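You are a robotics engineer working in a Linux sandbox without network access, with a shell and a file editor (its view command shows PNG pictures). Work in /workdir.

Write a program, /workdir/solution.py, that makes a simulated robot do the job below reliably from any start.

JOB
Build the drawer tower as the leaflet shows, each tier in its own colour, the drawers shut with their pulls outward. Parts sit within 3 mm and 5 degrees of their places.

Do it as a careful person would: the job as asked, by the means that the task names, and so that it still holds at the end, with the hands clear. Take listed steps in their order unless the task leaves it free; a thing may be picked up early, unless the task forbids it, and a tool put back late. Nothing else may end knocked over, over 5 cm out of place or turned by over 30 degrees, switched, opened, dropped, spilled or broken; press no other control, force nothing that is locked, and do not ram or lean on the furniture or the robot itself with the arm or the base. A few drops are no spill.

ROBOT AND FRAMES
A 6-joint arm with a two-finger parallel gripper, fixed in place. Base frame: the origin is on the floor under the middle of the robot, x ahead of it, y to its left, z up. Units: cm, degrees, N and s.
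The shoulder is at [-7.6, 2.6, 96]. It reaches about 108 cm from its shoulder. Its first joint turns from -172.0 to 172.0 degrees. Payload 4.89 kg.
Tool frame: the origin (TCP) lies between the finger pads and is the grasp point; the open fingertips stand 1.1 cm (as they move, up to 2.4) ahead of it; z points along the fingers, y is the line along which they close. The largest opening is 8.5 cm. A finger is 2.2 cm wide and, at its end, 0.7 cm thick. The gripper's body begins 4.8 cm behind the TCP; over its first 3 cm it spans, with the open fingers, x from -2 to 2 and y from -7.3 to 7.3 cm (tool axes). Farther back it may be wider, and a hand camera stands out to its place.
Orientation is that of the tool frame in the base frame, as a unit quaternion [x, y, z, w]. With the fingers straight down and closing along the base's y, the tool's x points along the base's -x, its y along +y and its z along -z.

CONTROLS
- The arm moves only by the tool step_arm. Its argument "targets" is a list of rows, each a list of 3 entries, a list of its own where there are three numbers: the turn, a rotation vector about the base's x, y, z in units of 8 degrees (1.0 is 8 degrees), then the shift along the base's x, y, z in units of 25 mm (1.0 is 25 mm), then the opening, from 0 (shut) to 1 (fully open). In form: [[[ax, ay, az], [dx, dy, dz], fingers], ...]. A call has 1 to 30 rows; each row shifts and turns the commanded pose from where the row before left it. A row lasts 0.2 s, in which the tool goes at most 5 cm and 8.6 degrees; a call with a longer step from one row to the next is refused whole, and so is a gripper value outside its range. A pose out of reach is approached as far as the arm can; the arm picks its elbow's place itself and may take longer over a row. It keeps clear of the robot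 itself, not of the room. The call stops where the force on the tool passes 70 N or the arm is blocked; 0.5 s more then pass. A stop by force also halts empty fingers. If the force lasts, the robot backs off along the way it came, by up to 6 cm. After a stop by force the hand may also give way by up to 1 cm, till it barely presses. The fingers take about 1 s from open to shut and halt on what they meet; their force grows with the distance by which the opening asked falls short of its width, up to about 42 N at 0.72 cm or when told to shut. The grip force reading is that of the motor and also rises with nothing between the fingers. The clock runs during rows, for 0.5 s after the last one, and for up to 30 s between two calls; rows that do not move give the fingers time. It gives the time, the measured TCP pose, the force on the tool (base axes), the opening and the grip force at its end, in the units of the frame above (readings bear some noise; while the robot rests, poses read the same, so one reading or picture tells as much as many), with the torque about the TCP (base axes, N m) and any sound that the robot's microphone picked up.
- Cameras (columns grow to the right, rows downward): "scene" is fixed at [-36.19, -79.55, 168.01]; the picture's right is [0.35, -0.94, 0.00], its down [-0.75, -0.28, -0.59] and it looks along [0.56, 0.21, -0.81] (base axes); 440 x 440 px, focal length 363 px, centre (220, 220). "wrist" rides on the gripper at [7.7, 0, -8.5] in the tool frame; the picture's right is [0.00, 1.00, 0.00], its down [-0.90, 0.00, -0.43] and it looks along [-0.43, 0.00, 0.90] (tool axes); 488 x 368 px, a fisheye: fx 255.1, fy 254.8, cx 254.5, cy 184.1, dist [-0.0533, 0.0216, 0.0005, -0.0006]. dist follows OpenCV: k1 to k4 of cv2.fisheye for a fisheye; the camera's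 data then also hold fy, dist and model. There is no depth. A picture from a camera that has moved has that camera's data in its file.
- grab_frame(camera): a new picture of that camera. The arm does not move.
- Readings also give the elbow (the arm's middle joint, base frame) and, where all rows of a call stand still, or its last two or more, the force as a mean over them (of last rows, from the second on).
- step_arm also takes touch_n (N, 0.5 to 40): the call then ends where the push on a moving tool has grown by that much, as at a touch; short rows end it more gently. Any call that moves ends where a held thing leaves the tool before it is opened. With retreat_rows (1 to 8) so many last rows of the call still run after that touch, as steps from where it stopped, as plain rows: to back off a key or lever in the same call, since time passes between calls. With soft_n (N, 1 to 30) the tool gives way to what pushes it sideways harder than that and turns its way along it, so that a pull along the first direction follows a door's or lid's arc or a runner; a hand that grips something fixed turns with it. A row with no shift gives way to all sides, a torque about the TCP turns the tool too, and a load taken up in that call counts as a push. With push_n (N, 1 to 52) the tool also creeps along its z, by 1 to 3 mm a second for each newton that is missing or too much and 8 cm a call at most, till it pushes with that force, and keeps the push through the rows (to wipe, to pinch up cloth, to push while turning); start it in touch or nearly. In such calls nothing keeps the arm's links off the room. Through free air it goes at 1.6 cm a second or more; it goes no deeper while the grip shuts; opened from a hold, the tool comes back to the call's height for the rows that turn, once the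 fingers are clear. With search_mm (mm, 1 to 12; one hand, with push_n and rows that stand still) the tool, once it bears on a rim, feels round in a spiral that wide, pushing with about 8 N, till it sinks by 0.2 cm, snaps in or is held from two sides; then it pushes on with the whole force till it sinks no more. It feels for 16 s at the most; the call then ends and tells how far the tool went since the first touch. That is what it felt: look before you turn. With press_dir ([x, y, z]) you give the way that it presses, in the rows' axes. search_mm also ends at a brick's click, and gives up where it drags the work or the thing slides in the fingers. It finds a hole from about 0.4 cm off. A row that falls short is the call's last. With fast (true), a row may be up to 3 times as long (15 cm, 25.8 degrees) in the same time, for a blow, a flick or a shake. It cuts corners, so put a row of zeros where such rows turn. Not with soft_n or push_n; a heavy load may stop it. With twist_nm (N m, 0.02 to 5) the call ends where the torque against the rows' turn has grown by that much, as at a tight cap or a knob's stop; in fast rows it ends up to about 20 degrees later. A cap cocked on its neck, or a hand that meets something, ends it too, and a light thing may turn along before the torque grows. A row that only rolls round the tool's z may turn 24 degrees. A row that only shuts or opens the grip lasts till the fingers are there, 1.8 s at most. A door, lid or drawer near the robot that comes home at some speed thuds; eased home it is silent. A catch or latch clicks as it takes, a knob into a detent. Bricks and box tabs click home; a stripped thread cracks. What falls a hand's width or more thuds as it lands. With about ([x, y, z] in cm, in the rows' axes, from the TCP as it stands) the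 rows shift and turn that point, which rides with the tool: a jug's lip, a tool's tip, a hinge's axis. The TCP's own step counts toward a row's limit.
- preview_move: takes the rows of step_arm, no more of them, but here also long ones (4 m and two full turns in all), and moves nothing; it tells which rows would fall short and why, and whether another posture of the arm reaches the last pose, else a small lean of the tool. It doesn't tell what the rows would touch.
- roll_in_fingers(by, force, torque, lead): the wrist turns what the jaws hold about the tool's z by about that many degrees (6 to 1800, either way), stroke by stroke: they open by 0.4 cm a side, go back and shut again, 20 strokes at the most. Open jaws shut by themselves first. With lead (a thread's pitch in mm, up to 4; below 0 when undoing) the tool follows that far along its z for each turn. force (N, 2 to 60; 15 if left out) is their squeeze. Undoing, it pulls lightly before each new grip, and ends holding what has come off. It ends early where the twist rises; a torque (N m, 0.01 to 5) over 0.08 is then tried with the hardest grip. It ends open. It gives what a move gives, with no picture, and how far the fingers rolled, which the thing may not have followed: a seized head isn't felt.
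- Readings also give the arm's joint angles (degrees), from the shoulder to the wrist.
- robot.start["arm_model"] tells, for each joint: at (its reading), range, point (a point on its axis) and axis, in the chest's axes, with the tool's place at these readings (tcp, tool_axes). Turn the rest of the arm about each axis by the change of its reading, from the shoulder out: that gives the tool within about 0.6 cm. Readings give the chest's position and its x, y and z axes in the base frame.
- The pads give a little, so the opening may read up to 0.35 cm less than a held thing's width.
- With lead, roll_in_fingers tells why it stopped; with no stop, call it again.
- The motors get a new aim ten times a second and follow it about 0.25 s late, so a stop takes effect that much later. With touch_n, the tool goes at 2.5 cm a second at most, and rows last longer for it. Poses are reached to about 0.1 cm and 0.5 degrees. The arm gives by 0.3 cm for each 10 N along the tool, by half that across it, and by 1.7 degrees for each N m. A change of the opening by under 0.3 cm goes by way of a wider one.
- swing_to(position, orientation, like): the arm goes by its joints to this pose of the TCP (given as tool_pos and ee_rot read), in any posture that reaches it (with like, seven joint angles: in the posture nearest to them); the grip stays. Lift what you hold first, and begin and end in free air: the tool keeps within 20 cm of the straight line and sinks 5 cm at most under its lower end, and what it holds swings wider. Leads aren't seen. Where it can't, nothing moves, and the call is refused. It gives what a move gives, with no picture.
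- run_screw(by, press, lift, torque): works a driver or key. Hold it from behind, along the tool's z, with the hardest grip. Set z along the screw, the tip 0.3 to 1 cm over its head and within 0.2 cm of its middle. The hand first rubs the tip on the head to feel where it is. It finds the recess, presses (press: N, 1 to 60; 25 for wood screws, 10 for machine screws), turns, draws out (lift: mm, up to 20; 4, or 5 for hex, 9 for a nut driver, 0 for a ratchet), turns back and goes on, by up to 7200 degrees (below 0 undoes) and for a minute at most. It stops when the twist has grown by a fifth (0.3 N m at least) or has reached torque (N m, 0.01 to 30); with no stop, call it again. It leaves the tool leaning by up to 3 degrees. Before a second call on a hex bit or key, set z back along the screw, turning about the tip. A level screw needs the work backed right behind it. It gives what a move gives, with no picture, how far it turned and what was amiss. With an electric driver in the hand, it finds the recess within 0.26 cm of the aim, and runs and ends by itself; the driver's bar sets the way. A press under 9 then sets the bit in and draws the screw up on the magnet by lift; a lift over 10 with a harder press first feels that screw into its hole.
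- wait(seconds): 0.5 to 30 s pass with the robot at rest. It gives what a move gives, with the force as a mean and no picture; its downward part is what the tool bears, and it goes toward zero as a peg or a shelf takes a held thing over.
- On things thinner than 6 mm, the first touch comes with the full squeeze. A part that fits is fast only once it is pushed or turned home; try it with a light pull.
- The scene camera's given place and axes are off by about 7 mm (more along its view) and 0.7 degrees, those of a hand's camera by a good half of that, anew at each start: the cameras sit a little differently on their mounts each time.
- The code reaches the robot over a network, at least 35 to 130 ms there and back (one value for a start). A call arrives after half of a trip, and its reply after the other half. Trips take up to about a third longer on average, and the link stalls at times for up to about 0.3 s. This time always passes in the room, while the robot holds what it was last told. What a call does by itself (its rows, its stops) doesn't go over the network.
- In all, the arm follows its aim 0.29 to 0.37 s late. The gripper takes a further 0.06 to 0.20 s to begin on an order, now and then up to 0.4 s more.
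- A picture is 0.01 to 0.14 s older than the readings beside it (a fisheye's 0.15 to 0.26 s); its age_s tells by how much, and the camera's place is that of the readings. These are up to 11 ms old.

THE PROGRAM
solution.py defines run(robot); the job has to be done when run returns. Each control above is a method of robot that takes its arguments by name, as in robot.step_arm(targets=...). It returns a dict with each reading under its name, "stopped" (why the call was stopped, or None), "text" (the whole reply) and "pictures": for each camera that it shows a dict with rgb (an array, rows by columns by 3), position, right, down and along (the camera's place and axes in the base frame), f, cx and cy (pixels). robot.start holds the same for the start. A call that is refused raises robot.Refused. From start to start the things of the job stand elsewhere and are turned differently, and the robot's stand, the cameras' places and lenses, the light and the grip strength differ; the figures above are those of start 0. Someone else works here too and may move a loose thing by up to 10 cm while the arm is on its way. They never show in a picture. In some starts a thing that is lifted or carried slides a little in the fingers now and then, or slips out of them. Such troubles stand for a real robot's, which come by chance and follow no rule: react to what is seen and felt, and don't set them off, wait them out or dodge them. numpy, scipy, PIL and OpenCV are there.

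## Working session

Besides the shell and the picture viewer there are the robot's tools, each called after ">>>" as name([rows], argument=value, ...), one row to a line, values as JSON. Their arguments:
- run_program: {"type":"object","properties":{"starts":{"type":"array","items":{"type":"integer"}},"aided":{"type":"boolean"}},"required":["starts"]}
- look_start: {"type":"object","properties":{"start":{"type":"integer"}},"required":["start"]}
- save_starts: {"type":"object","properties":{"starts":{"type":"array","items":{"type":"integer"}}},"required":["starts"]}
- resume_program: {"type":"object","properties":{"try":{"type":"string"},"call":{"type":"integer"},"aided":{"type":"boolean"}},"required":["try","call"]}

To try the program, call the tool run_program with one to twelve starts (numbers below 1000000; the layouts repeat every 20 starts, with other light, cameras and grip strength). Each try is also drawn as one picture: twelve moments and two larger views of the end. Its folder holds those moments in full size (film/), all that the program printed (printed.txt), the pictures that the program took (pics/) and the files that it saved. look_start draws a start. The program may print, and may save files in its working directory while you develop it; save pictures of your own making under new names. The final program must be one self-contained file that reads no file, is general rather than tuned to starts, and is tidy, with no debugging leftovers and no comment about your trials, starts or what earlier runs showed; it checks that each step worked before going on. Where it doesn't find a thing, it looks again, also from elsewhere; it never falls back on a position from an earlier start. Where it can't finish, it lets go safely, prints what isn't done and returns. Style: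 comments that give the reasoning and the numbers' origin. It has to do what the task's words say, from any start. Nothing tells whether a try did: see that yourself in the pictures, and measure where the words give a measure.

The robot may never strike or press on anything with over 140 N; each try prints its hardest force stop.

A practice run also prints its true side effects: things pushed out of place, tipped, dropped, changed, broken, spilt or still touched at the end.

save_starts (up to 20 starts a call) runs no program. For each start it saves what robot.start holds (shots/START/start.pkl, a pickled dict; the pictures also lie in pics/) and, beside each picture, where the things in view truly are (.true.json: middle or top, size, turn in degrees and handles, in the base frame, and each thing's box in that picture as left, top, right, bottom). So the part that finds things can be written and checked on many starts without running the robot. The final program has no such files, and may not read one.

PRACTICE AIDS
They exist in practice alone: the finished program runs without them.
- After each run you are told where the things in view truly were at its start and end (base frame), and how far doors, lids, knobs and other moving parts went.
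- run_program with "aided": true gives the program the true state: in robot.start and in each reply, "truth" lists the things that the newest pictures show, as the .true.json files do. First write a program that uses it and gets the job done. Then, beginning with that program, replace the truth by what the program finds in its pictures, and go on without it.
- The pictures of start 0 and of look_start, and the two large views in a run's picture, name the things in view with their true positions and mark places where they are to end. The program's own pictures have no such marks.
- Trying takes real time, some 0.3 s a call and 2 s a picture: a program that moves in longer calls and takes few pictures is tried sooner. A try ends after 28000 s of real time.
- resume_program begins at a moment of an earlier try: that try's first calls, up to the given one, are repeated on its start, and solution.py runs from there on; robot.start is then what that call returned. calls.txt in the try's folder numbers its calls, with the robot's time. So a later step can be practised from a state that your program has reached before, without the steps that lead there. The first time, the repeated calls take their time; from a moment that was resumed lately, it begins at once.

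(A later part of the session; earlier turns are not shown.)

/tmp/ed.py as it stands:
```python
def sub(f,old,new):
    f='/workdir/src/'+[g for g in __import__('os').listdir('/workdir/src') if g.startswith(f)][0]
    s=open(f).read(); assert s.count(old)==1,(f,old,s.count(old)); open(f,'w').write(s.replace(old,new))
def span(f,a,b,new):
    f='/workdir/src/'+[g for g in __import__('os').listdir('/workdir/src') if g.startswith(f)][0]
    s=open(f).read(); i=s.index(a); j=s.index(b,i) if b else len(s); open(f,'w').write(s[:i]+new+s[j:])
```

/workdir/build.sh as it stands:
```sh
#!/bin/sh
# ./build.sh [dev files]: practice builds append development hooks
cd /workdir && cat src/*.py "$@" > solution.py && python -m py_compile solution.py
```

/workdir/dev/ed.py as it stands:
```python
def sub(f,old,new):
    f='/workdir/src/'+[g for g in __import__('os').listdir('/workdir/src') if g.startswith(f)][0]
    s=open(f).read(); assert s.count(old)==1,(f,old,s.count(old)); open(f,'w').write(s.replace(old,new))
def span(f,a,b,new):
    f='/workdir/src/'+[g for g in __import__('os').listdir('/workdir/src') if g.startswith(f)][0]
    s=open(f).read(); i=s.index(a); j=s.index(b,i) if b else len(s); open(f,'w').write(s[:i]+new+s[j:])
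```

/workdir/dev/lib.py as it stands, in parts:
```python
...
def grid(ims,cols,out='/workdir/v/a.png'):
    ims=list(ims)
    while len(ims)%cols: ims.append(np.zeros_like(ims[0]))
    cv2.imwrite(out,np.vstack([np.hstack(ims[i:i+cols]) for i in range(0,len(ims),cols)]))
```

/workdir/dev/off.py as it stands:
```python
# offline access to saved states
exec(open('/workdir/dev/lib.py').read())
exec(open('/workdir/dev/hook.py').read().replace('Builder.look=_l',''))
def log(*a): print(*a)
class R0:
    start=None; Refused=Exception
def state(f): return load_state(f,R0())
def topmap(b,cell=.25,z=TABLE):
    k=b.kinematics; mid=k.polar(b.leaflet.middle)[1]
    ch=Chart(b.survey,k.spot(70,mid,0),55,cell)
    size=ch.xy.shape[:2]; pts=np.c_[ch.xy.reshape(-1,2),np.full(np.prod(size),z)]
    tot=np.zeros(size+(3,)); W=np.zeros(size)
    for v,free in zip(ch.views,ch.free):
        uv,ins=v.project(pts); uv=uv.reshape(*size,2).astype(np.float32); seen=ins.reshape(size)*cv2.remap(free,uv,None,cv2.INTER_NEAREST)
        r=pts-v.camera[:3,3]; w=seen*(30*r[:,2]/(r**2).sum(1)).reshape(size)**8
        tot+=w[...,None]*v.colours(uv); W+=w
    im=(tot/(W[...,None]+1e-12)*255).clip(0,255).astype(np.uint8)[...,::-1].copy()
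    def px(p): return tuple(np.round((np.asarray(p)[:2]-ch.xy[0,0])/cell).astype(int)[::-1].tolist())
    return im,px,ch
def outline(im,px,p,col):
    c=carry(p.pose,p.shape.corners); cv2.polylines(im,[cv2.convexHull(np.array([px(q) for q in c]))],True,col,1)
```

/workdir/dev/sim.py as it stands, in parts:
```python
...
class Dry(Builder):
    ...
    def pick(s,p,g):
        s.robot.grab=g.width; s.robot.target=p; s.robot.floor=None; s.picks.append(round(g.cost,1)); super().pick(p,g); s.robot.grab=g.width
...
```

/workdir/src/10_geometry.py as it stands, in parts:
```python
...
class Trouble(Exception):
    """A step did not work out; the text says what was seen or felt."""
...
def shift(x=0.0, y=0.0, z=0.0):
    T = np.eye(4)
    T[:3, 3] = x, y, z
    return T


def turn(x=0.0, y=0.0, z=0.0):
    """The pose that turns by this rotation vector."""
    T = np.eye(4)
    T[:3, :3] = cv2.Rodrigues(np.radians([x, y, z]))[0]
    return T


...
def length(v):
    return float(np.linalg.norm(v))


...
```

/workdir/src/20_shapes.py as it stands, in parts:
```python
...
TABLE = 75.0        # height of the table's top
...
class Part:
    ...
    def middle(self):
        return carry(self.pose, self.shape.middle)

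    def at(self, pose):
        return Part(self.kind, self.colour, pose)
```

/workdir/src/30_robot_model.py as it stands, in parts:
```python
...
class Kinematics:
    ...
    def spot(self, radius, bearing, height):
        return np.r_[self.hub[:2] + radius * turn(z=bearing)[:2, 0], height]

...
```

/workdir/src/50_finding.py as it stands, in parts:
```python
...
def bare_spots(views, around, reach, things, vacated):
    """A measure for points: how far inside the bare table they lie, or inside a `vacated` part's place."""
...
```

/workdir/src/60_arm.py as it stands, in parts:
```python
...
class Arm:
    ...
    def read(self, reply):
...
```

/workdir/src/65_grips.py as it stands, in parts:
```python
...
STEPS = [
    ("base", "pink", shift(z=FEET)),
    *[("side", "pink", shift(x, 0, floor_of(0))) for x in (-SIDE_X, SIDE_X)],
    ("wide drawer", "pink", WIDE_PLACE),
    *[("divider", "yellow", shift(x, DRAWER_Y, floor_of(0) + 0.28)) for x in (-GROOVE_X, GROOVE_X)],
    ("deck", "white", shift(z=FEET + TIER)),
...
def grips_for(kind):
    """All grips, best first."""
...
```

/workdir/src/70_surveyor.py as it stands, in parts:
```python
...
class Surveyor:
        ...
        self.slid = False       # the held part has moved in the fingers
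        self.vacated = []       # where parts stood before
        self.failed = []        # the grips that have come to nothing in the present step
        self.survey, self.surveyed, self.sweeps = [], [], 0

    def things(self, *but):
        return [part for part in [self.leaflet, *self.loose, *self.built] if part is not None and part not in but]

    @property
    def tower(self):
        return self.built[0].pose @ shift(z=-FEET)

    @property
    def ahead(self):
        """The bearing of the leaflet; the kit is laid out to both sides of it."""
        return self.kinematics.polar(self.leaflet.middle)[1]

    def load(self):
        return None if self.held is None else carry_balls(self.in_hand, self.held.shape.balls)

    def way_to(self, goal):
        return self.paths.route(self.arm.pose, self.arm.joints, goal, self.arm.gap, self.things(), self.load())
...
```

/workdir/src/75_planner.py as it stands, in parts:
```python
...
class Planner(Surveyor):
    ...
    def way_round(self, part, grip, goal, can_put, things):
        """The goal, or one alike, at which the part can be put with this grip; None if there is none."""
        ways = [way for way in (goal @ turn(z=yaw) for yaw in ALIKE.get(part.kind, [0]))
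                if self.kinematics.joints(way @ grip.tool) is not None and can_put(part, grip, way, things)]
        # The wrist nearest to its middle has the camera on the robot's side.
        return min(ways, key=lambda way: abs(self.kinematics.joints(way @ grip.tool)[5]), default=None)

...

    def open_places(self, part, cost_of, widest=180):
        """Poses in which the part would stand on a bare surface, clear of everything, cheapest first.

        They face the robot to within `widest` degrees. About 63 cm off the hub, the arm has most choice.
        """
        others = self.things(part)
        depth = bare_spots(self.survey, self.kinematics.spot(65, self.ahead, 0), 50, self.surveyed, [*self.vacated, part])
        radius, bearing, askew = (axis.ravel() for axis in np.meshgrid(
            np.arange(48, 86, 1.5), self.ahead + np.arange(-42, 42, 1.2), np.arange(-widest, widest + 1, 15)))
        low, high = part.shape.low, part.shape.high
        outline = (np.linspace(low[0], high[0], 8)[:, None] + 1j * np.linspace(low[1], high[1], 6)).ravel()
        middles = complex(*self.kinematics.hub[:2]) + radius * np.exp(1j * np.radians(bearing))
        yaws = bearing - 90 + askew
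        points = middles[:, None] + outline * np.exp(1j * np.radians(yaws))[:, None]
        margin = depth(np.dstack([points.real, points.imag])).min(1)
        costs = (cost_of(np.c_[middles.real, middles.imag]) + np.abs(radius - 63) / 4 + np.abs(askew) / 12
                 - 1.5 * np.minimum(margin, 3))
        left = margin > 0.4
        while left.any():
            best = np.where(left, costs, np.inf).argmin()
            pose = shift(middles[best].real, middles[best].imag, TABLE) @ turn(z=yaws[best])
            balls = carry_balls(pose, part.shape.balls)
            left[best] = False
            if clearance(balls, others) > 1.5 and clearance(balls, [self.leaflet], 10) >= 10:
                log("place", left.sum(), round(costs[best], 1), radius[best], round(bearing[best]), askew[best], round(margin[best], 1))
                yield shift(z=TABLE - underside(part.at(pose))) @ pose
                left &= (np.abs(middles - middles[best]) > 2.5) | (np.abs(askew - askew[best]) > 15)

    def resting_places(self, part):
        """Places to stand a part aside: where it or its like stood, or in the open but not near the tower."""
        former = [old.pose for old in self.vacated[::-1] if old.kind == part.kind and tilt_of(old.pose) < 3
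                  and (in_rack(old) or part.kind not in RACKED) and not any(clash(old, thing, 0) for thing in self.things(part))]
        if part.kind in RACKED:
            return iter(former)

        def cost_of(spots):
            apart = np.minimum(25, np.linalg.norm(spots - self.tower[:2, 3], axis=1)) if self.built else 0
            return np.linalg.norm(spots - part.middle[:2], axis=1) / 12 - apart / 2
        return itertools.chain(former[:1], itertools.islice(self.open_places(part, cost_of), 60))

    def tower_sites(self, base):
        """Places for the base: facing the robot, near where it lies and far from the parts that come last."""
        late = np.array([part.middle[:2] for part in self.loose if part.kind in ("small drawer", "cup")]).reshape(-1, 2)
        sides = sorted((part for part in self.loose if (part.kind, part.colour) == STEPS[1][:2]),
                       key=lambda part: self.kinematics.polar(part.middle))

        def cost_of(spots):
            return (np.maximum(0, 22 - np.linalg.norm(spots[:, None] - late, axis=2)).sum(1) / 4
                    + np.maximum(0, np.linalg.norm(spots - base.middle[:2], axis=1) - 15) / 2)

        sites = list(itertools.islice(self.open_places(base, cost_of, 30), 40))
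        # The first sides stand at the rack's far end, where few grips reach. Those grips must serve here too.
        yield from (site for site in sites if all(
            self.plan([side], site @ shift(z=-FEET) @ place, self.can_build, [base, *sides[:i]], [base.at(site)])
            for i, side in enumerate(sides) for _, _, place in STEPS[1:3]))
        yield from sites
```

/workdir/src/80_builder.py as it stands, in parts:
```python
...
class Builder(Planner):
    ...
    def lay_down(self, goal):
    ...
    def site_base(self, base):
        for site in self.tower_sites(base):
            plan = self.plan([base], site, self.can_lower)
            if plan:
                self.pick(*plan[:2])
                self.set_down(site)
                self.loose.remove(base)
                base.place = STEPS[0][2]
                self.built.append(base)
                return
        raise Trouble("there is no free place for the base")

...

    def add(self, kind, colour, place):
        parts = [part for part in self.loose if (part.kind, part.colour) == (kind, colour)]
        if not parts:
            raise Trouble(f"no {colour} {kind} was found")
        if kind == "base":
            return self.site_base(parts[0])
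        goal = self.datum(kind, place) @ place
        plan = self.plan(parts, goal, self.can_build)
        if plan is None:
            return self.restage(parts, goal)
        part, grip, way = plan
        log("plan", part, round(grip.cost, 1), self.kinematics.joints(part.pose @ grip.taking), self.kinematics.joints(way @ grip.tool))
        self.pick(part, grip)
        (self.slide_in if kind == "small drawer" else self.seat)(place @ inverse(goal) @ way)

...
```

View /workdir/v/a.png

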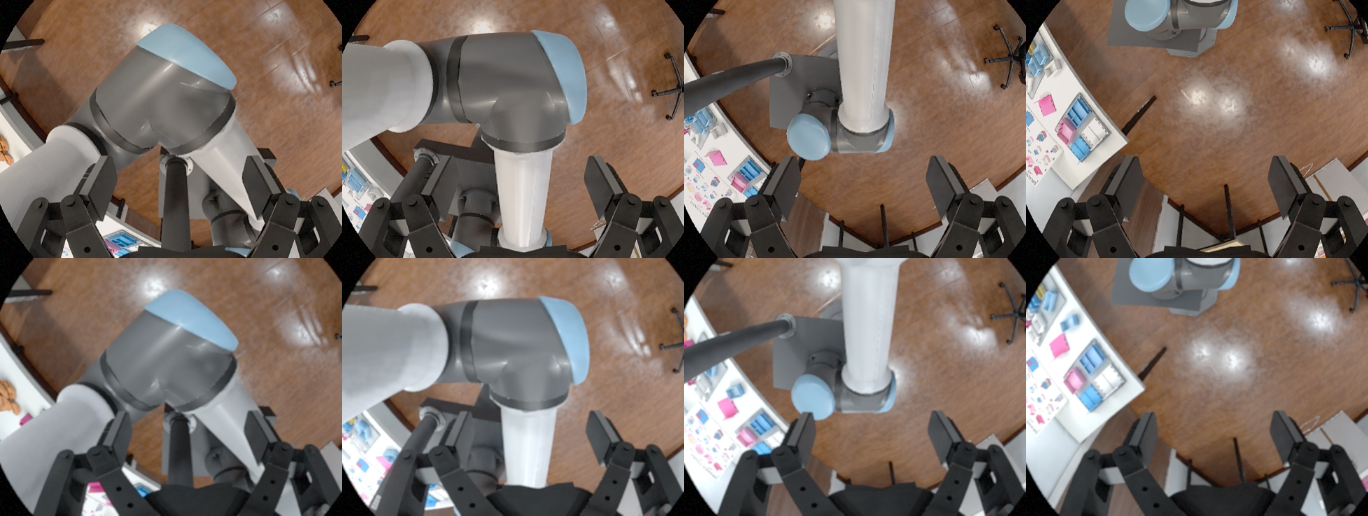

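```bash
cd /workdir; cat > /tmp/a.py <<'E'
exec(open('/workdir/dev/off.py').read())
b=state(sys.argv[1])
im,px,ch=topmap(b,.2)
base=[p for p in b.loose if p.kind=='base'][0]
depth = bare_spots(b.survey, b.kinematics.spot(65, b.ahead, 0), 50, b.surveyed, [base])
d=depth(ch.xy)
im2=im.copy(); im2[d>0.4]=(im2[d>0.4]*[.6,1,.6]).astype(np.uint8)
for p in b.loose: outline(im2,px,p,(0,0,255))
for r in (48,60,72,84): cv2.circle(im2,px(b.kinematics.hub),int(r/.2),(255,0,0),1)
grid([im,im2],2)
E
python /tmp/a.py runs/035_start1022/s00.st; cat dev/sim.py
```

```text
# offline dry run of the job's planning: a teleporting robot, perfect perception
exec(open('/workdir/dev/off.py').read())
VERB='-v' in sys.argv
def log(*a):
    if VERB or a[0] in('TROUBLE',): print(*a)
def note(*a): pass
class Fake:
    Refused=ZeroDivisionError
    def __init__(s,b): s.b=b; s.n=0; s.t=0; s.pose=b.arm.pose.copy(); s.gap=b.arm.gap; s.worst=[]; s.grab=None
    def step_arm(s,targets,touch_n=None,**k):
        b=s.b; s.n+=1; stop=None
        for r,d,g in targets:
            assert length(d)*2.5<=5 and length(r)*8<=8.6,(r,d)
            new=nudged(s.pose,np.r_[np.array(d)*2.5,np.array(r)*8])
            if touch_n and b.held is not None and s.floor is not None and (new@b.in_hand)[2,3]<s.floor-.02:
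                stop='touched as much as was asked'; break
            q=b.kinematics.joints(new)
            if q is None: print('  UNREACHABLE row',new[:3,3],b.arm.joints,sys._getframe(2).f_code.co_name,sys._getframe(3).f_code.co_name)
            else: s.q=q
            s.pose=new; s.t+=max(.2,length(d)*2.5/2.5 if touch_n else 0)
            s.gap=g*WIDEST if g>0 or s.grab is None else s.grab
            rm=b.paths.room(new,max(s.gap,0),[p for p in b.things() if p is not s.target],None,s.q,0.3)
            if rm<0.05: s.worst.append((round(rm,2),len(b.built),sys._getframe(2).f_code.co_name,sys._getframe(3).f_code.co_name))
        s.t+=.7
        return {'stopped':stop,'text':'','time':s.t,'tool_pos':s.pose[:3,3]-b.arm.offset,'ee_rot':Rotation.from_matrix(s.pose[:3,:3]).as_quat(),'finger_gap':s.gap,'finger_force':0,'force':[0,0,0],'joint angles':np.insert(s.q,2,0)}
class V: id=0
class Dry(Builder):
    def look(s):
        if s.held is not None: s.held.pose=s.arm.pose@s.in_hand
        return V()
    def refit(s,p,v,e=0): return True
    def measure_held(s,resting=0): s.held_view=s.survey[0]; return s.look()
    def measure_built(s,*a): pass
    def measure_error(s,p,v): return np.zeros(6)
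    def pick(s,p,g):
        s.robot.grab=g.width; s.robot.target=p; s.robot.floor=None; s.picks.append(round(g.cost,1)); super().pick(p,g); s.robot.grab=g.width
    def set_down(s,goal):
        s.robot.floor=goal[2,3]; s.picks[-1]=(s.picks[-1],); super().set_down(goal); s.robot.floor=None
    def feel_in(s,goal):
        s.robot.floor=goal[2,3]; r=super().feel_in(goal); s.robot.floor=None; return r
    def shut(s,d): s.robot.grab=None; s.robot.target=d; super().shut(d)
    def recover(s): raise Trouble('no recovery offline')
TRIES=1
def dry(n,prep=None):
    t0=time.time(); b=state('st2/%d.st'%n); b.kinematics.limits[2,0]=10; b.__class__=Dry; b.picks=[]
    b.robot=b.arm.robot=r=Fake(b); r.floor=r.target=None; r.q=b.arm.joints; b.arm.aim=b.arm.pose
    if prep: prep(b)
    try: b.build(); b.withdraw(); res='ok'
    except Trouble as t: res='FAILED at %d'%len(b.built)
    site=(np.round(b.kinematics.polar(b.tower[:3,3]))-[0,round(b.ahead)],round(wrap(yaw_of(b.tower)+90-b.kinematics.polar(b.tower[:3,3])[1]))) if b.built else None
    print(n,res,site,'robot s',round(r.t),'cpu',round(time.time()-t0),str(b.picks).replace('np.float64',''),sorted(set(r.worst))[:3],flush=True)
    im,px,ch=topmap(b)
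    for p in b.vacated: outline(im,px,p,(0,255,0))
    for p in b.built[:1]+b.built[13:14]: outline(im,px,p,(0,0,255))
    cv2.putText(im,str(n),(3,24),0,.9,(0,255,255),2); cv2.imwrite('/tmp/f%d.png'%n,im)
    return b
if __name__=='__main__':
    for n in [int(a) for a in sys.argv[1:] if a[0]!='-']: dry(n)
```

View /workdir/v/a.png

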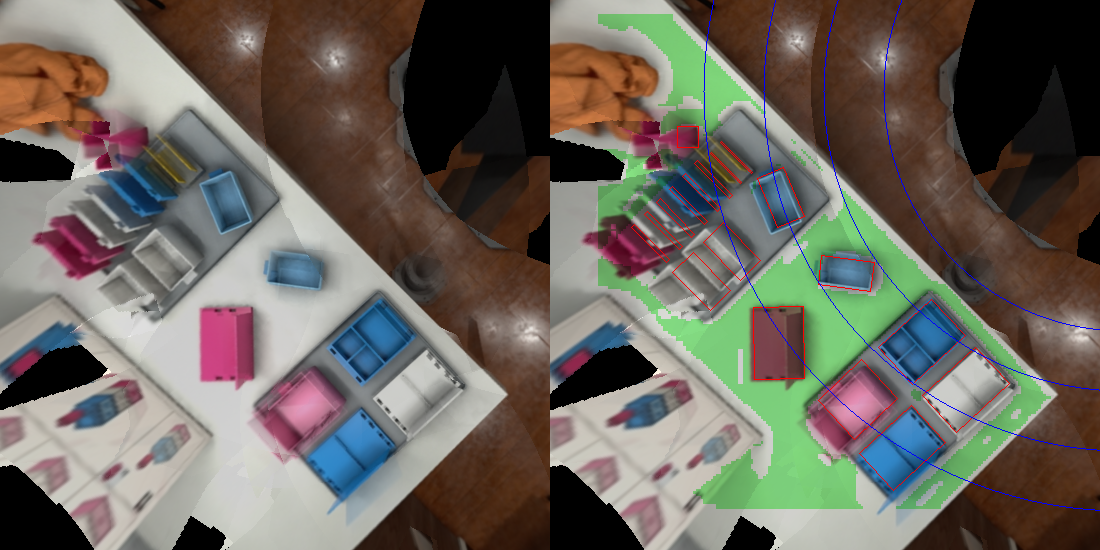

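```bash
cd /workdir; cat > /tmp/a.py <<'E'
exec(open('/workdir/dev/off.py').read())
b=state('runs/035_start1022/s00.st'); b.loose=[]
for r in (72,76,78,80,82,84):
  for askew in (0,30):
    T=shift(*b.kinematics.spot(r,-52,TABLE))@turn(z=-52-90+askew)
    built=[];out=[]
    for i,(k,c,pl) in enumerate(STEPS):
        p=Part(k,c,T@pl)
        if i in (6,9,10,11,12,15,16,17):
            g=next((g for g in grips_for(k) if b.way_round(p,g,p.pose,b.can_build,built) is not None),None)
            out.append('%s%d:%s'%(k[:4],i,'--' if g is None else round(g.cost,1)))
        built.append(p)
    print(r,askew,*out)
E
python /tmp/a.py
```

```text
72 0 deck6:0.0 deck9:0.0 side10:0.0 side11:0.0 top12:0.0 smal15:0.5 smal16:0.5 cup17:3.0
72 30 deck6:0.0 deck9:0.0 side10:0.0 side11:0.0 top12:0.0 smal15:0.5 smal16:0.5 cup17:3.0
76 0 deck6:0.0 deck9:0.0 side10:0.0 side11:0.0 top12:0.0 smal15:0.5 smal16:0.5 cup17:3.0
76 30 deck6:0.0 deck9:0.0 side10:0.0 side11:0.0 top12:0.0 smal15:0.5 smal16:0.5 cup17:3.0
78 0 deck6:0.0 deck9:0.0 side10:0.0 side11:0.0 top12:0.0 smal15:0.5 smal16:0.5 cup17:3.0
78 30 deck6:0.0 deck9:0.0 side10:0.0 side11:0.0 top12:0.0 smal15:0.5 smal16:0.5 cup17:3.0
80 0 deck6:0.0 deck9:0.0 side10:0.0 side11:0.0 top12:0.0 smal15:0.5 smal16:0.5 cup17:3.0
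80 30 deck6:0.0 deck9:0.0 side10:0.0 side11:0.0 top12:0.0 smal15:0.5 smal16:0.5 cup17:3.0
82 0 deck6:0.0 deck9:0.0 side10:0.0 side11:0.0 top12:0.0 smal15:0.5 smal16:0.5 cup17:3.0
82 30 deck6:0.0 deck9:0.0 side10:0.0 side11:0.0 top12:0.0 smal15:0.5 smal16:0.5 cup17:3.0
84 0 deck6:0.0 deck9:-- side10:0.0 side11:0.0 top12:0.0 smal15:0.5 smal16:0.5 cup17:3.0
84 30 deck6:0.0 deck9:0.0 side10:0.0 side11:0.0 top12:0.0 smal15:0.5 smal16:0.5 cup17:3.0
```

```bash
cd /workdir; cat > /tmp/e.py <<'E'
exec(open('/workdir/dev/ed.py').read())
sub('75','def open_places(self, part, cost_of, widest=180):','def open_places(self, part, cost_of, widest=180, farthest=86):')
sub('75','np.arange(48, 86, 1.5)','np.arange(48, farthest, 1.5)')
sub('75','''        def cost_of(spots):
            apart = np.minimum(25, np.linalg.norm(spots - self.tower[:2, 3], axis=1)) if self.built else 0
''','''        def cost_of(spots):
            apart = np.minimum(25, np.linalg.norm(spots - self.workplace, axis=1))
''')
sub('75','''    def resting_places(self, part):''','''    @property
    def workplace(self):
        """Where the tower stands, or else would best stand."""
        return self.tower[:2, 3] if self.built else self.kinematics.spot(63, self.ahead, 0)[:2]

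    def resting_places(self, part):''')
sub('75','''        sites = list(itertools.islice(self.open_places(base, cost_of, 30), 40))
''','''        # Beyond 82 cm the arm could not lower the upper deck.
        sites = list(itertools.islice(self.open_places(base, cost_of, 30, 80), 40))
''')
span('80','''        raise Trouble("there is no free place for the base")''','    def add(','''        drawers = [part for part in self.loose if part.kind == "small drawer"]
        if not drawers:
            raise Trouble("there is no free place for the base")
        self.restage([min(drawers, key=lambda part: length(part.middle[:2] - self.workplace))])

    def restage(self, parts, goal=None):
        """Stand one of the parts in the open: out of the way, or turned so that one grip serves from there to the goal."""
        for spot in self.resting_places(parts[0]):
            if goal is None or self.plan([parts[0].at(spot)], goal, self.can_build, but=parts[:1]):
                plan = self.plan(parts, spot, self.can_lower)
                if plan:
                    self.pick(*plan[:2])
                    return self.lay_down(plan[2])
        raise Trouble(f"the {parts[0]} cannot be reached")

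''')
E
python /tmp/e.py; ./build.sh dev/hook.py; cp runs/035_start1022/s00.st st2/22.st; timeout 500 python dev/sim.py 22
```

```text
22 ok (array([80.,  6.]), 0) robot s 693 cpu 32 [(0.0,), 3.0, 6.0, 0.0, 0.0, 0.0, 0.0, 0.0, 1.0, 0.0, 0.0, 0.0, 0.0, 1.5, (1.0,), 1.5, 0.5, (0.0,), 0.5, 3.0] []
```

>>> run_program(starts=[1022,1034,1003,1004,1006,1007,1008,1009,1012,1013,1017,1019])

```text
start 1022: the program ran to its end; ended at 1022 s after 586 calls; force stops 0; side effects: none; picture: runs/042_start1022/film.png
truly, at the start (base frame, cm): tower base middle [56.4, -68.7, 77.8], turned 1.0 degrees; side panel middle [36.5, -94.5, 78.6], turned 135.0 degrees; side panel middle [34.0, -92.0, 78.6], turned 135.0 degrees; wide drawer middle [67.7, -53.0, 77.6], turned -47.0 degrees; divider middle [21.4, -79.4, 77.3], turned 135.0 degrees; divider middle [19.3, -77.3, 77.3], turned 135.0 degrees; deck middle [65.7, -31.4, 78.2], turned -47.0 degrees; side panel middle [31.4, -89.5, 78.6], turned 135.0 degrees; side panel middle [28.9, -86.9, 78.6], turned 135.0 degrees; small drawer middle [44.1, -84.3, 77.6], turned 135.0 degrees; small drawer middle [38.1, -78.2, 77.6], turned 135.0 degrees; deck middle [77.4, -44.1, 78.2], turned -47.0 degrees; side panel middle [26.4, -84.4, 78.6], turned 135.0 degrees; side panel middle [23.8, -81.8, 78.6], turned 135.0 degrees; small drawer middle [27.4, -68.4, 77.6], turned -67.0 degrees; small drawer middle [42.5, -55.3, 77.1], turned -7.0 degrees
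truly, at the end (base frame, cm): tower base middle [54.8, -63.0, 77.8], turned -141.0 degrees; side panel middle [49.7, -67.2, 78.3], turned -141.0 degrees; side panel middle [59.9, -58.9, 78.3], turned -141.0 degrees; wide drawer middle [54.3, -62.4, 78.1], turned -141.0 degrees; deck middle [54.8, -63.0, 83.3], turned -141.0 degrees; side panel middle [49.8, -67.2, 83.7], turned -141.0 degrees; side panel middle [60.0, -58.9, 83.7], turned -141.0 degrees; small drawer middle [56.7, -60.5, 83.5], turned -141.0 degrees; small drawer middle [52.0, -64.4, 83.5], turned -141.0 degrees; deck middle [55.0, -63.1, 88.7], turned -141.0 degrees; side panel middle [49.9, -67.2, 89.1], turned -141.0 degrees; side panel middle [60.1, -58.9, 89.1], turned -141.0 degrees; small drawer middle [52.1, -64.4, 88.9], turned -141.0 degrees; small drawer middle [56.9, -60.5, 88.9], turned -141.0 degrees; tower lid middle [55.0, -63.1, 92.6], turned -141.0 degrees; pen cup middle [53.8, -66.8, 95.3], turned -51.0 degrees
The tower is built and its drawers are shut.

start 1034: the program ran to its end; ended at 1067 s after 609 calls; force stops 0; side effects: none; picture: runs/042_start1034/film.png
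truly, at the start (base frame, cm): tower base middle [40.4, -53.2, 77.8], turned 108.0 degrees; side panel middle [24.8, -83.4, 78.6], turned 136.0 degrees; side panel middle [22.2, -80.9, 78.6], turned 136.0 degrees; wide drawer middle [59.9, -42.4, 77.6], turned -49.0 degrees; divider middle [9.4, -68.6, 77.3], turned 136.0 degrees; divider middle [7.3, -66.5, 77.3], turned 136.0 degrees; deck middle [58.6, -20.8, 78.2], turned -49.0 degrees; side panel middle [19.6, -78.4, 78.6], turned 136.0 degrees; side panel middle [17.1, -75.9, 78.6], turned 136.0 degrees; small drawer middle [32.3, -73.0, 77.6], turned 136.0 degrees; small drawer middle [29.0, -41.1, 77.1], turned -112.0 degrees; deck middle [69.9, -33.8, 78.2], turned -49.0 degrees; side panel middle [14.5, -73.4, 78.6], turned 136.0 degrees; side panel middle [11.9, -70.9, 78.6], turned 136.0 degrees; small drawer middle [19.9, -61.1, 77.6], turned 136.0 degrees; small drawer middle [13.7, -55.1, 77.6], turned 136.0 degrees
truly, at the end (base frame, cm): tower base middle [44.0, -50.4, 77.8], turned -143.0 degrees; side panel middle [38.9, -54.4, 78.3], turned -143.0 degrees; side panel middle [49.3, -46.4, 78.3], turned -143.0 degrees; wide drawer middle [43.6, -49.7, 78.1], turned -143.0 degrees; deck middle [44.1, -50.4, 83.3], turned -143.0 degrees; side panel middle [38.9, -54.5, 83.7], turned -142.0 degrees; side panel middle [49.3, -46.5, 83.7], turned -143.0 degrees; small drawer middle [41.3, -51.7, 83.5], turned -142.0 degrees; small drawer middle [46.0, -47.8, 83.5], turned -142.0 degrees; deck middle [44.1, -50.5, 88.7], turned -143.0 degrees; side panel middle [39.0, -54.5, 89.1], turned -143.0 degrees; side panel middle [49.3, -46.6, 89.1], turned -142.0 degrees; small drawer middle [41.2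, -51.7, 88.9], turned -142.0 degrees; small drawer middle [46.1, -48.1, 88.9], turned -143.0 degrees; tower lid middle [44.2, -50.5, 92.6], turned -142.0 degrees; pen cup middle [42.8, -54.0, 95.3], turned 37.0 degrees
Trouble: the pink cup does not stand as it was last seen.
The tower is built and its drawers are shut.

start 1003: the program ran to its end; ended at 984 s after 587 calls; force stops 0; side effects: none; picture: runs/042_start1003/film.png
truly, at the start (base frame, cm): tower base middle [54.1, -67.6, 77.8], turned 111.0 degrees; side panel middle [35.1, -96.1, 78.6], turned 129.0 degrees; side panel middle [32.8, -93.3, 78.6], turned 129.0 degrees; wide drawer middle [67.2, -51.2, 77.6], turned -46.0 degrees; divider middle [21.6, -79.5, 77.3], turned 129.0 degrees; divider middle [19.7, -77.1, 77.3], turned 129.0 degrees; deck middle [64.6, -29.7, 78.2], turned -46.0 degrees; side panel middle [30.6, -90.5, 78.6], turned 129.0 degrees; side panel middle [28.3, -87.7, 78.6], turned 129.0 degrees; small drawer middle [36.4, -51.8, 77.1], turned -76.0 degrees; small drawer middle [41.2, -81.4, 77.6], turned -136.0 degrees; deck middle [76.6, -42.1, 78.2], turned -46.0 degrees; side panel middle [26.0, -84.9, 78.6], turned 129.0 degrees; side panel middle [23.7, -82.1, 78.6], turned 129.0 degrees; small drawer middle [32.9, -73.3, 77.6], turned 129.0 degrees; small drawer middle [27.4, -66.6, 77.6], turned 129.0 degrees
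truly, at the end (base frame, cm): tower base middle [49.1, -57.8, 77.8], turned -113.0 degrees; side panel middle [46.5, -63.9, 78.3], turned -113.0 degrees; side panel middle [51.7, -51.8, 78.3], turned -113.0 degrees; wide drawer middle [48.4, -57.6, 78.1], turned -113.0 degrees; deck middle [49.2, -57.9, 83.3], turned -113.0 degrees; side panel middle [46.6, -64.0, 83.7], turned -113.0 degrees; side panel middle [51.8, -51.9, 83.7], turned -113.0 degrees; small drawer middle [49.6, -54.8, 83.5], turned -113.0 degrees; small drawer middle [47.1, -60.4, 83.5], turned -113.0 degrees; deck middle [49.2, -58.0, 88.7], turned -113.0 degrees; side panel middle [46.7, -64.1, 89.1], turned -113.0 degrees; side panel middle [51.8, -52.0, 89.1], turned -113.0 degrees; small drawer middle [47.2, -60.7, 88.9], turned -113.0 degrees; small drawer middle [49.6, -54.9, 88.9], turned -113.0 degrees; tower lid middle [49.3, -58.1, 92.6], turned -113.0 degrees; pen cup middle [49.9, -61.9, 95.3], turned 68.0 degrees
The tower is built and its drawers are shut.

start 1004: the program ran to its end; ended at 1047 s after 593 calls; force stops 0; side effects: none; picture: runs/042_start1004/film.png
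truly, at the start (base frame, cm): tower base middle [44.1, -29.0, 77.8], turned 174.0 degrees; side panel middle [71.6, -60.9, 78.6], turned -178.0 degrees; side panel middle [68.0, -61.1, 78.6], turned -178.0 degrees; wide drawer middle [65.4, -3.8, 77.6], turned -3.0 degrees; divider middle [50.2, -61.6, 77.3], turned -178.0 degrees; divider middle [47.2, -61.7, 77.3], turned -178.0 degrees; deck middle [49.0, 10.4, 78.2], turned -3.0 degrees; side panel middle [64.4, -61.2, 78.6], turned -178.0 degrees; side panel middle [60.8, -61.3, 78.6], turned -178.0 degrees; small drawer middle [57.7, -17.6, 77.1], turned -89.0 degrees; small drawer middle [71.5, -25.8, 77.1], turned 2.0 degrees; deck middle [66.2, 9.4, 78.2], turned -3.0 degrees; side panel middle [57.2, -61.4, 78.6], turned -178.0 degrees; side panel middle [53.6, -61.5, 78.6], turned -178.0 degrees; small drawer middle [52.1, -48.9, 77.6], turned -178.0 degrees; small drawer middle [43.5, -49.2, 77.6], turned -178.0 degrees
truly, at the end (base frame, cm): tower base middle [57.1, -31.3, 77.8], turned -121.0 degrees; side panel middle [53.7, -36.9, 78.3], turned 59.0 degrees; side panel middle [60.6, -25.7, 78.3], turned 59.0 degrees; wide drawer middle [56.4, -30.9, 78.1], turned -122.0 degrees; deck middle [57.2, -31.3, 83.3], turned -121.0 degrees; side panel middle [53.8, -36.9, 83.7], turned 59.0 degrees; side panel middle [60.6, -25.7, 83.7], turned 59.0 degrees; small drawer middle [58.0, -28.2, 83.5], turned -121.0 degrees; small drawer middle [54.9, -33.7, 83.5], turned -121.0 degrees; deck middle [57.2, -31.4, 88.7], turned -121.0 degrees; side panel middle [53.8, -37.0, 89.1], turned 59.0 degrees; side panel middle [60.6, -25.8, 89.1], turned 59.0 degrees; small drawer middle [54.8, -33.6, 88.9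], turned -121.0 degrees; small drawer middle [58.1, -28.4, 88.9], turned -121.0 degrees; tower lid middle [57.2, -31.5, 92.6], turned -121.0 degrees; pen cup middle [57.2, -35.4, 95.3], turned 149.0 degrees
The tower is built and its drawers are shut.

start 1006: the program ran to its end; ended at 1111 s after 662 calls; force stops 0; side effects: none; picture: runs/042_start1006/film.png
truly, at the start (base frame, cm): tower base middle [36.5, -56.7, 77.8], turned -63.0 degrees; side panel middle [22.4, -87.5, 78.6], turned 135.0 degrees; side panel middle [19.9, -84.9, 78.6], turned 135.0 degrees; wide drawer middle [52.8, -45.7, 77.6], turned -47.0 degrees; divider middle [7.3, -72.3, 77.3], turned 135.0 degrees; divider middle [5.2, -70.2, 77.3], turned 135.0 degrees; deck middle [50.7, -24.2, 78.2], turned -47.0 degrees; side panel middle [17.3, -82.4, 78.6], turned 135.0 degrees; side panel middle [14.8, -79.8, 78.6], turned 135.0 degrees; small drawer middle [30.0, -77.2, 77.6], turned 135.0 degrees; small drawer middle [23.9, -71.1, 77.6], turned 135.0 degrees; deck middle [62.4, -36.8, 78.2], turned -47.0 degrees; side panel middle [12.2, -77.3, 78.6], turned 135.0 degrees; side panel middle [9.7, -74.7, 78.6], turned 135.0 degrees; small drawer middle [12.2, -61.5, 77.6], turned -111.0 degrees; small drawer middle [24.1, -46.1, 77.1], turned -158.0 degrees
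truly, at the end (base frame, cm): tower base middle [40.7, -57.9, 77.8], turned -149.0 degrees; side panel middle [35.1, -61.3, 78.3], turned -149.0 degrees; side panel middle [46.4, -54.5, 78.3], turned -149.0 degrees; wide drawer middle [40.2, -57.2, 78.1], turned -149.0 degrees; deck middle [40.8, -58.0, 83.3], turned -149.0 degrees; side panel middle [35.2, -61.4, 83.7], turned -149.0 degrees; side panel middle [46.4, -54.6, 83.7], turned -149.0 degrees; small drawer middle [37.7, -58.9, 83.5], turned -149.0 degrees; small drawer middle [43.0, -55.8, 83.5], turned -149.0 degrees; deck middle [40.9, -58.0, 88.7], turned -149.0 degrees; side panel middle [35.3, -61.4, 89.1], turned -149.0 degrees; side panel middle [46.5, -54.7, 89.1], turned -149.0 degrees; small drawer middle [37.8, -59.0, 88.9], turned -149.0 degrees; small drawer middle [43.1, -55.8, 88.9], turned -148.0 degrees; tower lid middle [41.0, -58.1, 92.6], turned -149.0 degrees; pen cup middle [39.2, -61.6, 95.3], turned -150.0 degrees
Trouble: a part slipped out of the fingers.
The tower is built and its drawers are shut.

start 1007: the program ran to its end; ended at 997 s after 611 calls; force stops 0; side effects: none; picture: runs/042_start1007/film.png
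truly, at the start (base frame, cm): tower base middle [43.2, -51.1, 77.8], turned 132.0 degrees; side panel middle [25.9, -89.2, 78.6], turned 136.0 degrees; side panel middle [23.3, -86.7, 78.6], turned 136.0 degrees; wide drawer middle [64.1, -43.8, 77.6], turned -37.0 degrees; divider middle [10.5, -74.4, 77.3], turned 136.0 degrees; divider middle [8.3, -72.3, 77.3], turned 136.0 degrees; deck middle [58.2, -23.0, 78.2], turned -37.0 degrees; side panel middle [20.7, -84.2, 78.6], turned 136.0 degrees; side panel middle [18.1, -81.7, 78.6], turned 136.0 degrees; small drawer middle [50.4, -67.6, 77.1], turned 91.0 degrees; small drawer middle [31.7, -77.1, 77.6], turned 131.0 degrees; deck middle [72.0, -33.2, 78.2], turned -37.0 degrees; side panel middle [15.5, -79.3, 78.6], turned 136.0 degrees; side panel middle [12.9, -76.8, 78.6], turned 136.0 degrees; small drawer middle [20.9, -66.9, 77.6], turned 136.0 degrees; small drawer middle [14.7, -60.9, 77.6], turned 136.0 degrees
truly, at the end (base frame, cm): tower base middle [47.0, -51.9, 77.8], turned -141.0 degrees; side panel middle [41.9, -56.0, 78.3], turned -141.0 degrees; side panel middle [52.2, -47.9, 78.3], turned -142.0 degrees; wide drawer middle [46.6, -51.3, 78.1], turned -141.0 degrees; deck middle [47.1, -52.0, 83.3], turned -141.0 degrees; side panel middle [42.0, -56.1, 83.7], turned -142.0 degrees; side panel middle [52.2, -48.0, 83.7], turned -141.0 degrees; small drawer middle [44.2, -53.3, 83.5], turned -141.0 degrees; small drawer middle [49.0, -49.5, 83.5], turned -142.0 degrees; deck middle [47.1, -52.1, 88.7], turned -141.0 degrees; side panel middle [42.0, -56.2, 89.1], turned -141.0 degrees; side panel middle [52.2, -48.0, 89.1], turned -141.0 degrees; small drawer middle [44.2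, -53.4, 88.9], turned -141.0 degrees; small drawer middle [49.1, -49.5, 88.9], turned -141.0 degrees; tower lid middle [47.1, -52.2, 92.6], turned -141.0 degrees; pen cup middle [45.8, -55.9, 95.3], turned -141.0 degrees
The tower is built and its drawers are shut.

start 1008: the program ran to its end; ended at 1007 s after 591 calls; force stops 0; side effects: none; picture: runs/042_start1008/film.png
truly, at the start (base frame, cm): tower base middle [35.8, -55.9, 77.8], turned 152.0 degrees; side panel middle [20.6, -86.6, 78.6], turned 135.0 degrees; side panel middle [18.1, -84.1, 78.6], turned 135.0 degrees; wide drawer middle [54.6, -45.0, 77.6], turned -51.0 degrees; divider middle [5.4, -71.6, 77.3], turned 135.0 degrees; divider middle [3.3, -69.4, 77.3], turned 135.0 degrees; deck middle [54.1, -23.3, 78.2], turned -51.0 degrees; side panel middle [15.5, -81.5, 78.6], turned 135.0 degrees; side panel middle [13.0, -79.0, 78.6], turned 135.0 degrees; small drawer middle [23.3, -68.5, 77.6], turned 140.0 degrees; small drawer middle [36.6, -87.0, 77.1], turned 134.0 degrees; deck middle [64.9, -36.7, 78.2], turned -51.0 degrees; side panel middle [10.4, -76.5, 78.6], turned 135.0 degrees; side panel middle [7.8, -73.9, 78.6], turned 135.0 degrees; small drawer middle [16.0, -64.2, 77.6], turned 135.0 degrees; small drawer middle [9.8, -58.1, 77.6], turned 135.0 degrees
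truly, at the end (base frame, cm): tower base middle [42.6, -56.8, 77.8], turned -147.0 degrees; side panel middle [37.2, -60.4, 78.3], turned -147.0 degrees; side panel middle [48.2, -53.3, 78.3], turned -147.0 degrees; wide drawer middle [42.2, -56.1, 78.1], turned -147.0 degrees; deck middle [42.7, -56.9, 83.3], turned -147.0 degrees; side panel middle [37.2, -60.5, 83.7], turned -147.0 degrees; side panel middle [48.2, -53.4, 83.7], turned -147.0 degrees; small drawer middle [39.6, -57.9, 83.5], turned -147.0 degrees; small drawer middle [44.8, -54.6, 83.5], turned -147.0 degrees; deck middle [42.7, -57.0, 88.7], turned -147.0 degrees; side panel middle [37.2, -60.6, 89.1], turned -147.0 degrees; side panel middle [48.2, -53.5, 89.1], turned -147.0 degrees; small drawer middle [39.7, -58.0, 88.9], turned -147.0 degrees; small drawer middle [44.8, -54.6, 88.9], turned -147.0 degrees; tower lid middle [42.7, -57.0, 92.6], turned -147.0 degrees; pen cup middle [41.2, -60.5, 95.3], turned 123.0 degrees
The tower is built and its drawers are shut.

start 1009: the program ran to its end; ended at 1045 s after 637 calls; force stops 0; side effects: none; picture: runs/042_start1009/film.png
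truly, at the start (base frame, cm): tower base middle [42.5, -61.9, 77.8], turned -90.0 degrees; side panel middle [25.9, -91.0, 78.6], turned 135.0 degrees; side panel middle [23.4, -88.5, 78.6], turned 135.0 degrees; wide drawer middle [30.4, -50.3, 77.1], turned -134.0 degrees; divider middle [10.8, -75.9, 77.3], turned 135.0 degrees; divider middle [8.7, -73.8, 77.3], turned 135.0 degrees; deck middle [53.9, -27.1, 78.2], turned -48.0 degrees; side panel middle [20.8, -85.9, 78.6], turned 135.0 degrees; side panel middle [18.3, -83.4, 78.6], turned 135.0 degrees; small drawer middle [44.4, -95.7, 77.1], turned 27.0 degrees; small drawer middle [27.5, -74.6, 77.6], turned 135.0 degrees; deck middle [57.0, -45.9, 78.2], turned -132.0 degrees; side panel middle [15.8, -80.8, 78.6], turned 135.0 degrees; side panel middle [13.2, -78.3, 78.6], turned 135.0 degrees; small drawer middle [21.4, -68.6, 77.6], turned 135.0 degrees; small drawer middle [15.3, -62.5, 77.6], turned 135.0 degrees
truly, at the end (base frame, cm): tower base middle [43.2, -56.4, 77.8], turned -147.0 degrees; side panel middle [37.8, -60.0, 78.3], turned -146.0 degrees; side panel middle [48.7, -52.8, 78.3], turned -146.0 degrees; wide drawer middle [42.7, -55.7, 78.1], turned -146.0 degrees; deck middle [43.3, -56.4, 83.3], turned -147.0 degrees; side panel middle [37.9, -60.1, 83.7], turned -146.0 degrees; side panel middle [48.8, -52.9, 83.7], turned -147.0 degrees; small drawer middle [40.2, -57.4, 83.5], turned -146.0 degrees; small drawer middle [45.5, -54.0, 83.5], turned -147.0 degrees; deck middle [43.4, -56.5, 88.7], turned -147.0 degrees; side panel middle [37.9, -60.1, 89.1], turned -147.0 degrees; side panel middle [48.9, -52.9, 89.1], turned -146.0 degrees; small drawer middle [40.3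, -57.6, 88.9], turned -147.0 degrees; small drawer middle [45.5, -54.2, 88.9], turned -147.0 degrees; tower lid middle [43.4, -56.5, 92.6], turned -147.0 degrees; pen cup middle [42.0, -60.2, 95.3], turned 123.0 degrees
The tower is built and its drawers are shut.

start 1012: the program ran to its end; ended at 1033 s after 596 calls; force stops 0; side effects: none; picture: runs/042_start1012/film.png
truly, at the start (base frame, cm): tower base middle [46.6, -62.6, 77.8], turned -132.0 degrees; side panel middle [29.5, -87.5, 78.6], turned 135.0 degrees; side panel middle [26.9, -84.9, 78.6], turned 135.0 degrees; wide drawer middle [63.2, -43.6, 77.6], turned -50.0 degrees; divider middle [14.4, -72.3, 77.3], turned 135.0 degrees; divider middle [12.2, -70.2, 77.3], turned 135.0 degrees; deck middle [62.1, -22.0, 78.2], turned -50.0 degrees; side panel middle [24.4, -82.4, 78.6], turned 135.0 degrees; side panel middle [21.8, -79.8, 78.6], turned 135.0 degrees; small drawer middle [37.1, -77.2, 77.6], turned 135.0 degrees; small drawer middle [29.2, -70.1, 77.6], turned -125.0 degrees; deck middle [73.3, -35.1, 78.2], turned -50.0 degrees; side panel middle [19.3, -77.3, 78.6], turned 135.0 degrees; side panel middle [16.8, -74.7, 78.6], turned 135.0 degrees; small drawer middle [18.7, -62.4, 77.6], turned -126.0 degrees; small drawer middle [29.8, -46.3, 77.1], turned 178.0 degrees
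truly, at the end (base frame, cm): tower base middle [45.8, -49.0, 77.8], turned -140.0 degrees; side panel middle [40.8, -53.2, 78.3], turned -140.0 degrees; side panel middle [50.9, -44.8, 78.3], turned -140.0 degrees; wide drawer middle [45.3, -48.3, 78.1], turned -140.0 degrees; deck middle [45.9, -49.0, 83.3], turned -140.0 degrees; side panel middle [40.9, -53.3, 83.7], turned -140.0 degrees; side panel middle [50.9, -44.9, 83.7], turned -140.0 degrees; small drawer middle [43.1, -50.3, 83.5], turned -140.0 degrees; small drawer middle [47.8, -46.4, 83.5], turned -140.0 degrees; deck middle [45.9, -49.1, 88.7], turned -140.0 degrees; side panel middle [41.0, -53.4, 89.1], turned -140.0 degrees; side panel middle [51.0, -44.9, 89.1], turned -140.0 degrees; small drawer middle [43.1, -50.5, 88.9], turned -140.0 degrees; small drawer middle [47.8, -46.5, 88.9], turned -140.0 degrees; tower lid middle [46.0, -49.2, 92.6], turned -140.0 degrees; pen cup middle [44.7, -52.9, 95.3], turned 130.0 degrees
The tower is built and its drawers are shut.

start 1013: the program ran to its end; ended at 1384 s after 903 calls; force stops 0; side effects: none; picture: runs/042_start1013/film.png
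truly, at the start (base frame, cm): tower base middle [42.5, -61.3, 77.8], turned 92.0 degrees; side panel middle [25.9, -89.4, 78.6], turned 135.0 degrees; side panel middle [23.3, -86.9, 78.6], turned 135.0 degrees; wide drawer middle [59.3, -48.3, 77.6], turned -45.0 degrees; divider middle [10.6, -74.4, 77.3], turned 135.0 degrees; divider middle [8.5, -72.3, 77.3], turned 135.0 degrees; deck middle [56.3, -26.9, 78.2], turned -45.0 degrees; side panel middle [20.7, -84.3, 78.6], turned 135.0 degrees; side panel middle [18.2, -81.8, 78.6], turned 135.0 degrees; small drawer middle [33.4, -79.0, 77.6], turned 135.0 degrees; small drawer middle [26.5, -48.7, 77.1], turned -72.0 degrees; deck middle [68.5, -38.9, 78.2], turned -45.0 degrees; side panel middle [15.6, -79.3, 78.6], turned 135.0 degrees; side panel middle [13.0, -76.8, 78.6], turned 135.0 degrees; small drawer middle [21.1, -67.0, 77.6], turned 135.0 degrees; small drawer middle [15.0, -60.9, 77.6], turned 135.0 degrees
truly, at the end (base frame, cm): tower base middle [45.3, -58.6, 77.8], turned -145.0 degrees; side panel middle [40.0, -62.4, 78.3], turned -145.0 degrees; side panel middle [50.7, -54.9, 78.3], turned -145.0 degrees; wide drawer middle [44.9, -57.9, 78.1], turned -145.0 degrees; deck middle [45.4, -58.7, 83.3], turned -145.0 degrees; side panel middle [40.0, -62.5, 83.7], turned -145.0 degrees; side panel middle [50.8, -55.0, 83.7], turned -145.0 degrees; small drawer middle [42.4, -59.8, 83.5], turned -145.0 degrees; small drawer middle [47.4, -56.3, 83.5], turned -145.0 degrees; deck middle [45.4, -58.8, 88.7], turned -145.0 degrees; side panel middle [40.0, -62.5, 89.1], turned -145.0 degrees; side panel middle [50.7, -55.1, 89.1], turned -145.0 degrees; small drawer middle [42.4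, -59.9, 88.9], turned -145.0 degrees; small drawer middle [47.5, -56.4, 88.9], turned -145.0 degrees; tower lid middle [45.3, -58.8, 92.6], turned -145.0 degrees; pen cup middle [43.6, -62.3, 95.3], turned -55.0 degrees
Trouble: the pink cup does not stand as it was last seen.
The tower is built and its drawers are shut.

start 1017: the program ran to its end; ended at 1001 s after 599 calls; force stops 0; side effects: none; picture: runs/042_start1017/film.png
truly, at the start (base frame, cm): tower base middle [47.1, -67.0, 77.8], turned 111.0 degrees; side panel middle [29.5, -94.5, 78.6], turned 135.0 degrees; side panel middle [26.9, -92.0, 78.6], turned 135.0 degrees; wide drawer middle [58.8, -51.0, 77.6], turned -35.0 degrees; divider middle [14.4, -79.4, 77.3], turned 135.0 degrees; divider middle [12.2, -77.3, 77.3], turned 135.0 degrees; deck middle [57.0, -31.1, 78.2], turned -45.0 degrees; side panel middle [24.4, -89.4, 78.6], turned 135.0 degrees; side panel middle [21.8, -86.9, 78.6], turned 135.0 degrees; small drawer middle [33.9, -81.9, 77.6], turned 61.0 degrees; small drawer middle [26.4, -57.5, 77.1], turned 28.0 degrees; deck middle [69.1, -43.4, 78.2], turned -45.0 degrees; side panel middle [19.3, -84.4, 78.6], turned 135.0 degrees; side panel middle [16.8, -81.8, 78.6], turned 135.0 degrees; small drawer middle [24.9, -72.1, 77.6], turned 135.0 degrees; small drawer middle [18.8, -66.0, 77.6], turned 135.0 degrees
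truly, at the end (base frame, cm): tower base middle [44.8, -60.7, 77.8], turned -148.0 degrees; side panel middle [39.2, -64.2, 78.3], turned -148.0 degrees; side panel middle [50.4, -57.2, 78.3], turned -147.0 degrees; wide drawer middle [44.3, -60.0, 78.1], turned -147.0 degrees; deck middle [44.8, -60.8, 83.3], turned -148.0 degrees; side panel middle [39.3, -64.3, 83.7], turned -148.0 degrees; side panel middle [50.4, -57.3, 83.7], turned -148.0 degrees; small drawer middle [41.8, -61.7, 83.5], turned -147.0 degrees; small drawer middle [47.0, -58.3, 83.5], turned -148.0 degrees; deck middle [44.9, -60.8, 88.7], turned -148.0 degrees; side panel middle [39.3, -64.4, 89.1], turned -148.0 degrees; side panel middle [50.4, -57.4, 89.1], turned -147.0 degrees; small drawer middle [41.9, -61.8, 88.9], turned -148.0 degrees; small drawer middle [47.1, -58.6, 88.9], turned -148.0 degrees; tower lid middle [44.9, -60.9, 92.6], turned -148.0 degrees; pen cup middle [43.2, -64.4, 95.3], turned 32.0 degrees
The tower is built and its drawers are shut.

start 1019: the program ran to its end; ended at 986 s after 606 calls; force stops 0; side effects: none; picture: runs/042_start1019/film.png
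truly, at the start (base frame, cm): tower base middle [42.3, -57.1, 77.8], turned -41.0 degrees; side panel middle [22.2, -87.8, 78.6], turned 139.0 degrees; side panel middle [19.5, -85.4, 78.6], turned 139.0 degrees; wide drawer middle [56.5, -42.6, 77.6], turned -45.0 degrees; divider middle [6.2, -73.6, 77.3], turned 139.0 degrees; divider middle [3.9, -71.7, 77.3], turned 139.0 degrees; deck middle [53.7, -21.1, 78.2], turned -45.0 degrees; side panel middle [16.8, -83.0, 78.6], turned 139.0 degrees; side panel middle [14.1, -80.6, 78.6], turned 139.0 degrees; small drawer middle [29.2, -77.0, 77.6], turned 139.0 degrees; small drawer middle [22.7, -71.3, 77.6], turned 139.0 degrees; deck middle [65.8, -33.3, 78.2], turned -45.0 degrees; side panel middle [11.4, -78.3, 78.6], turned 139.0 degrees; side panel middle [8.7, -75.9, 78.6], turned 139.0 degrees; small drawer middle [16.2, -65.6, 77.6], turned 139.0 degrees; small drawer middle [9.8, -60.0, 77.6], turned 139.0 degrees
truly, at the end (base frame, cm): tower base middle [40.7, -57.9, 77.8], turned -149.0 degrees; side panel middle [35.1, -61.3, 78.3], turned -149.0 degrees; side panel middle [46.4, -54.6, 78.3], turned -149.0 degrees; wide drawer middle [40.3, -57.3, 78.1], turned -149.0 degrees; deck middle [40.8, -58.0, 83.3], turned -149.0 degrees; side panel middle [35.2, -61.4, 83.7], turned -149.0 degrees; side panel middle [46.5, -54.7, 83.7], turned -149.0 degrees; small drawer middle [37.8, -58.9, 83.5], turned -149.0 degrees; small drawer middle [43.1, -55.7, 83.5], turned -148.0 degrees; deck middle [40.9, -58.1, 88.7], turned -149.0 degrees; side panel middle [35.3, -61.5, 89.1], turned -149.0 degrees; side panel middle [46.5, -54.7, 89.1], turned -149.0 degrees; small drawer middle [37.8, -59.0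, 88.9], turned -149.0 degrees; small drawer middle [43.2, -55.7, 88.9], turned -149.0 degrees; tower lid middle [40.9, -58.1, 92.6], turned -149.0 degrees; pen cup middle [39.2, -61.6, 95.3], turned 121.0 degrees
The tower is built and its drawers are shut.
```

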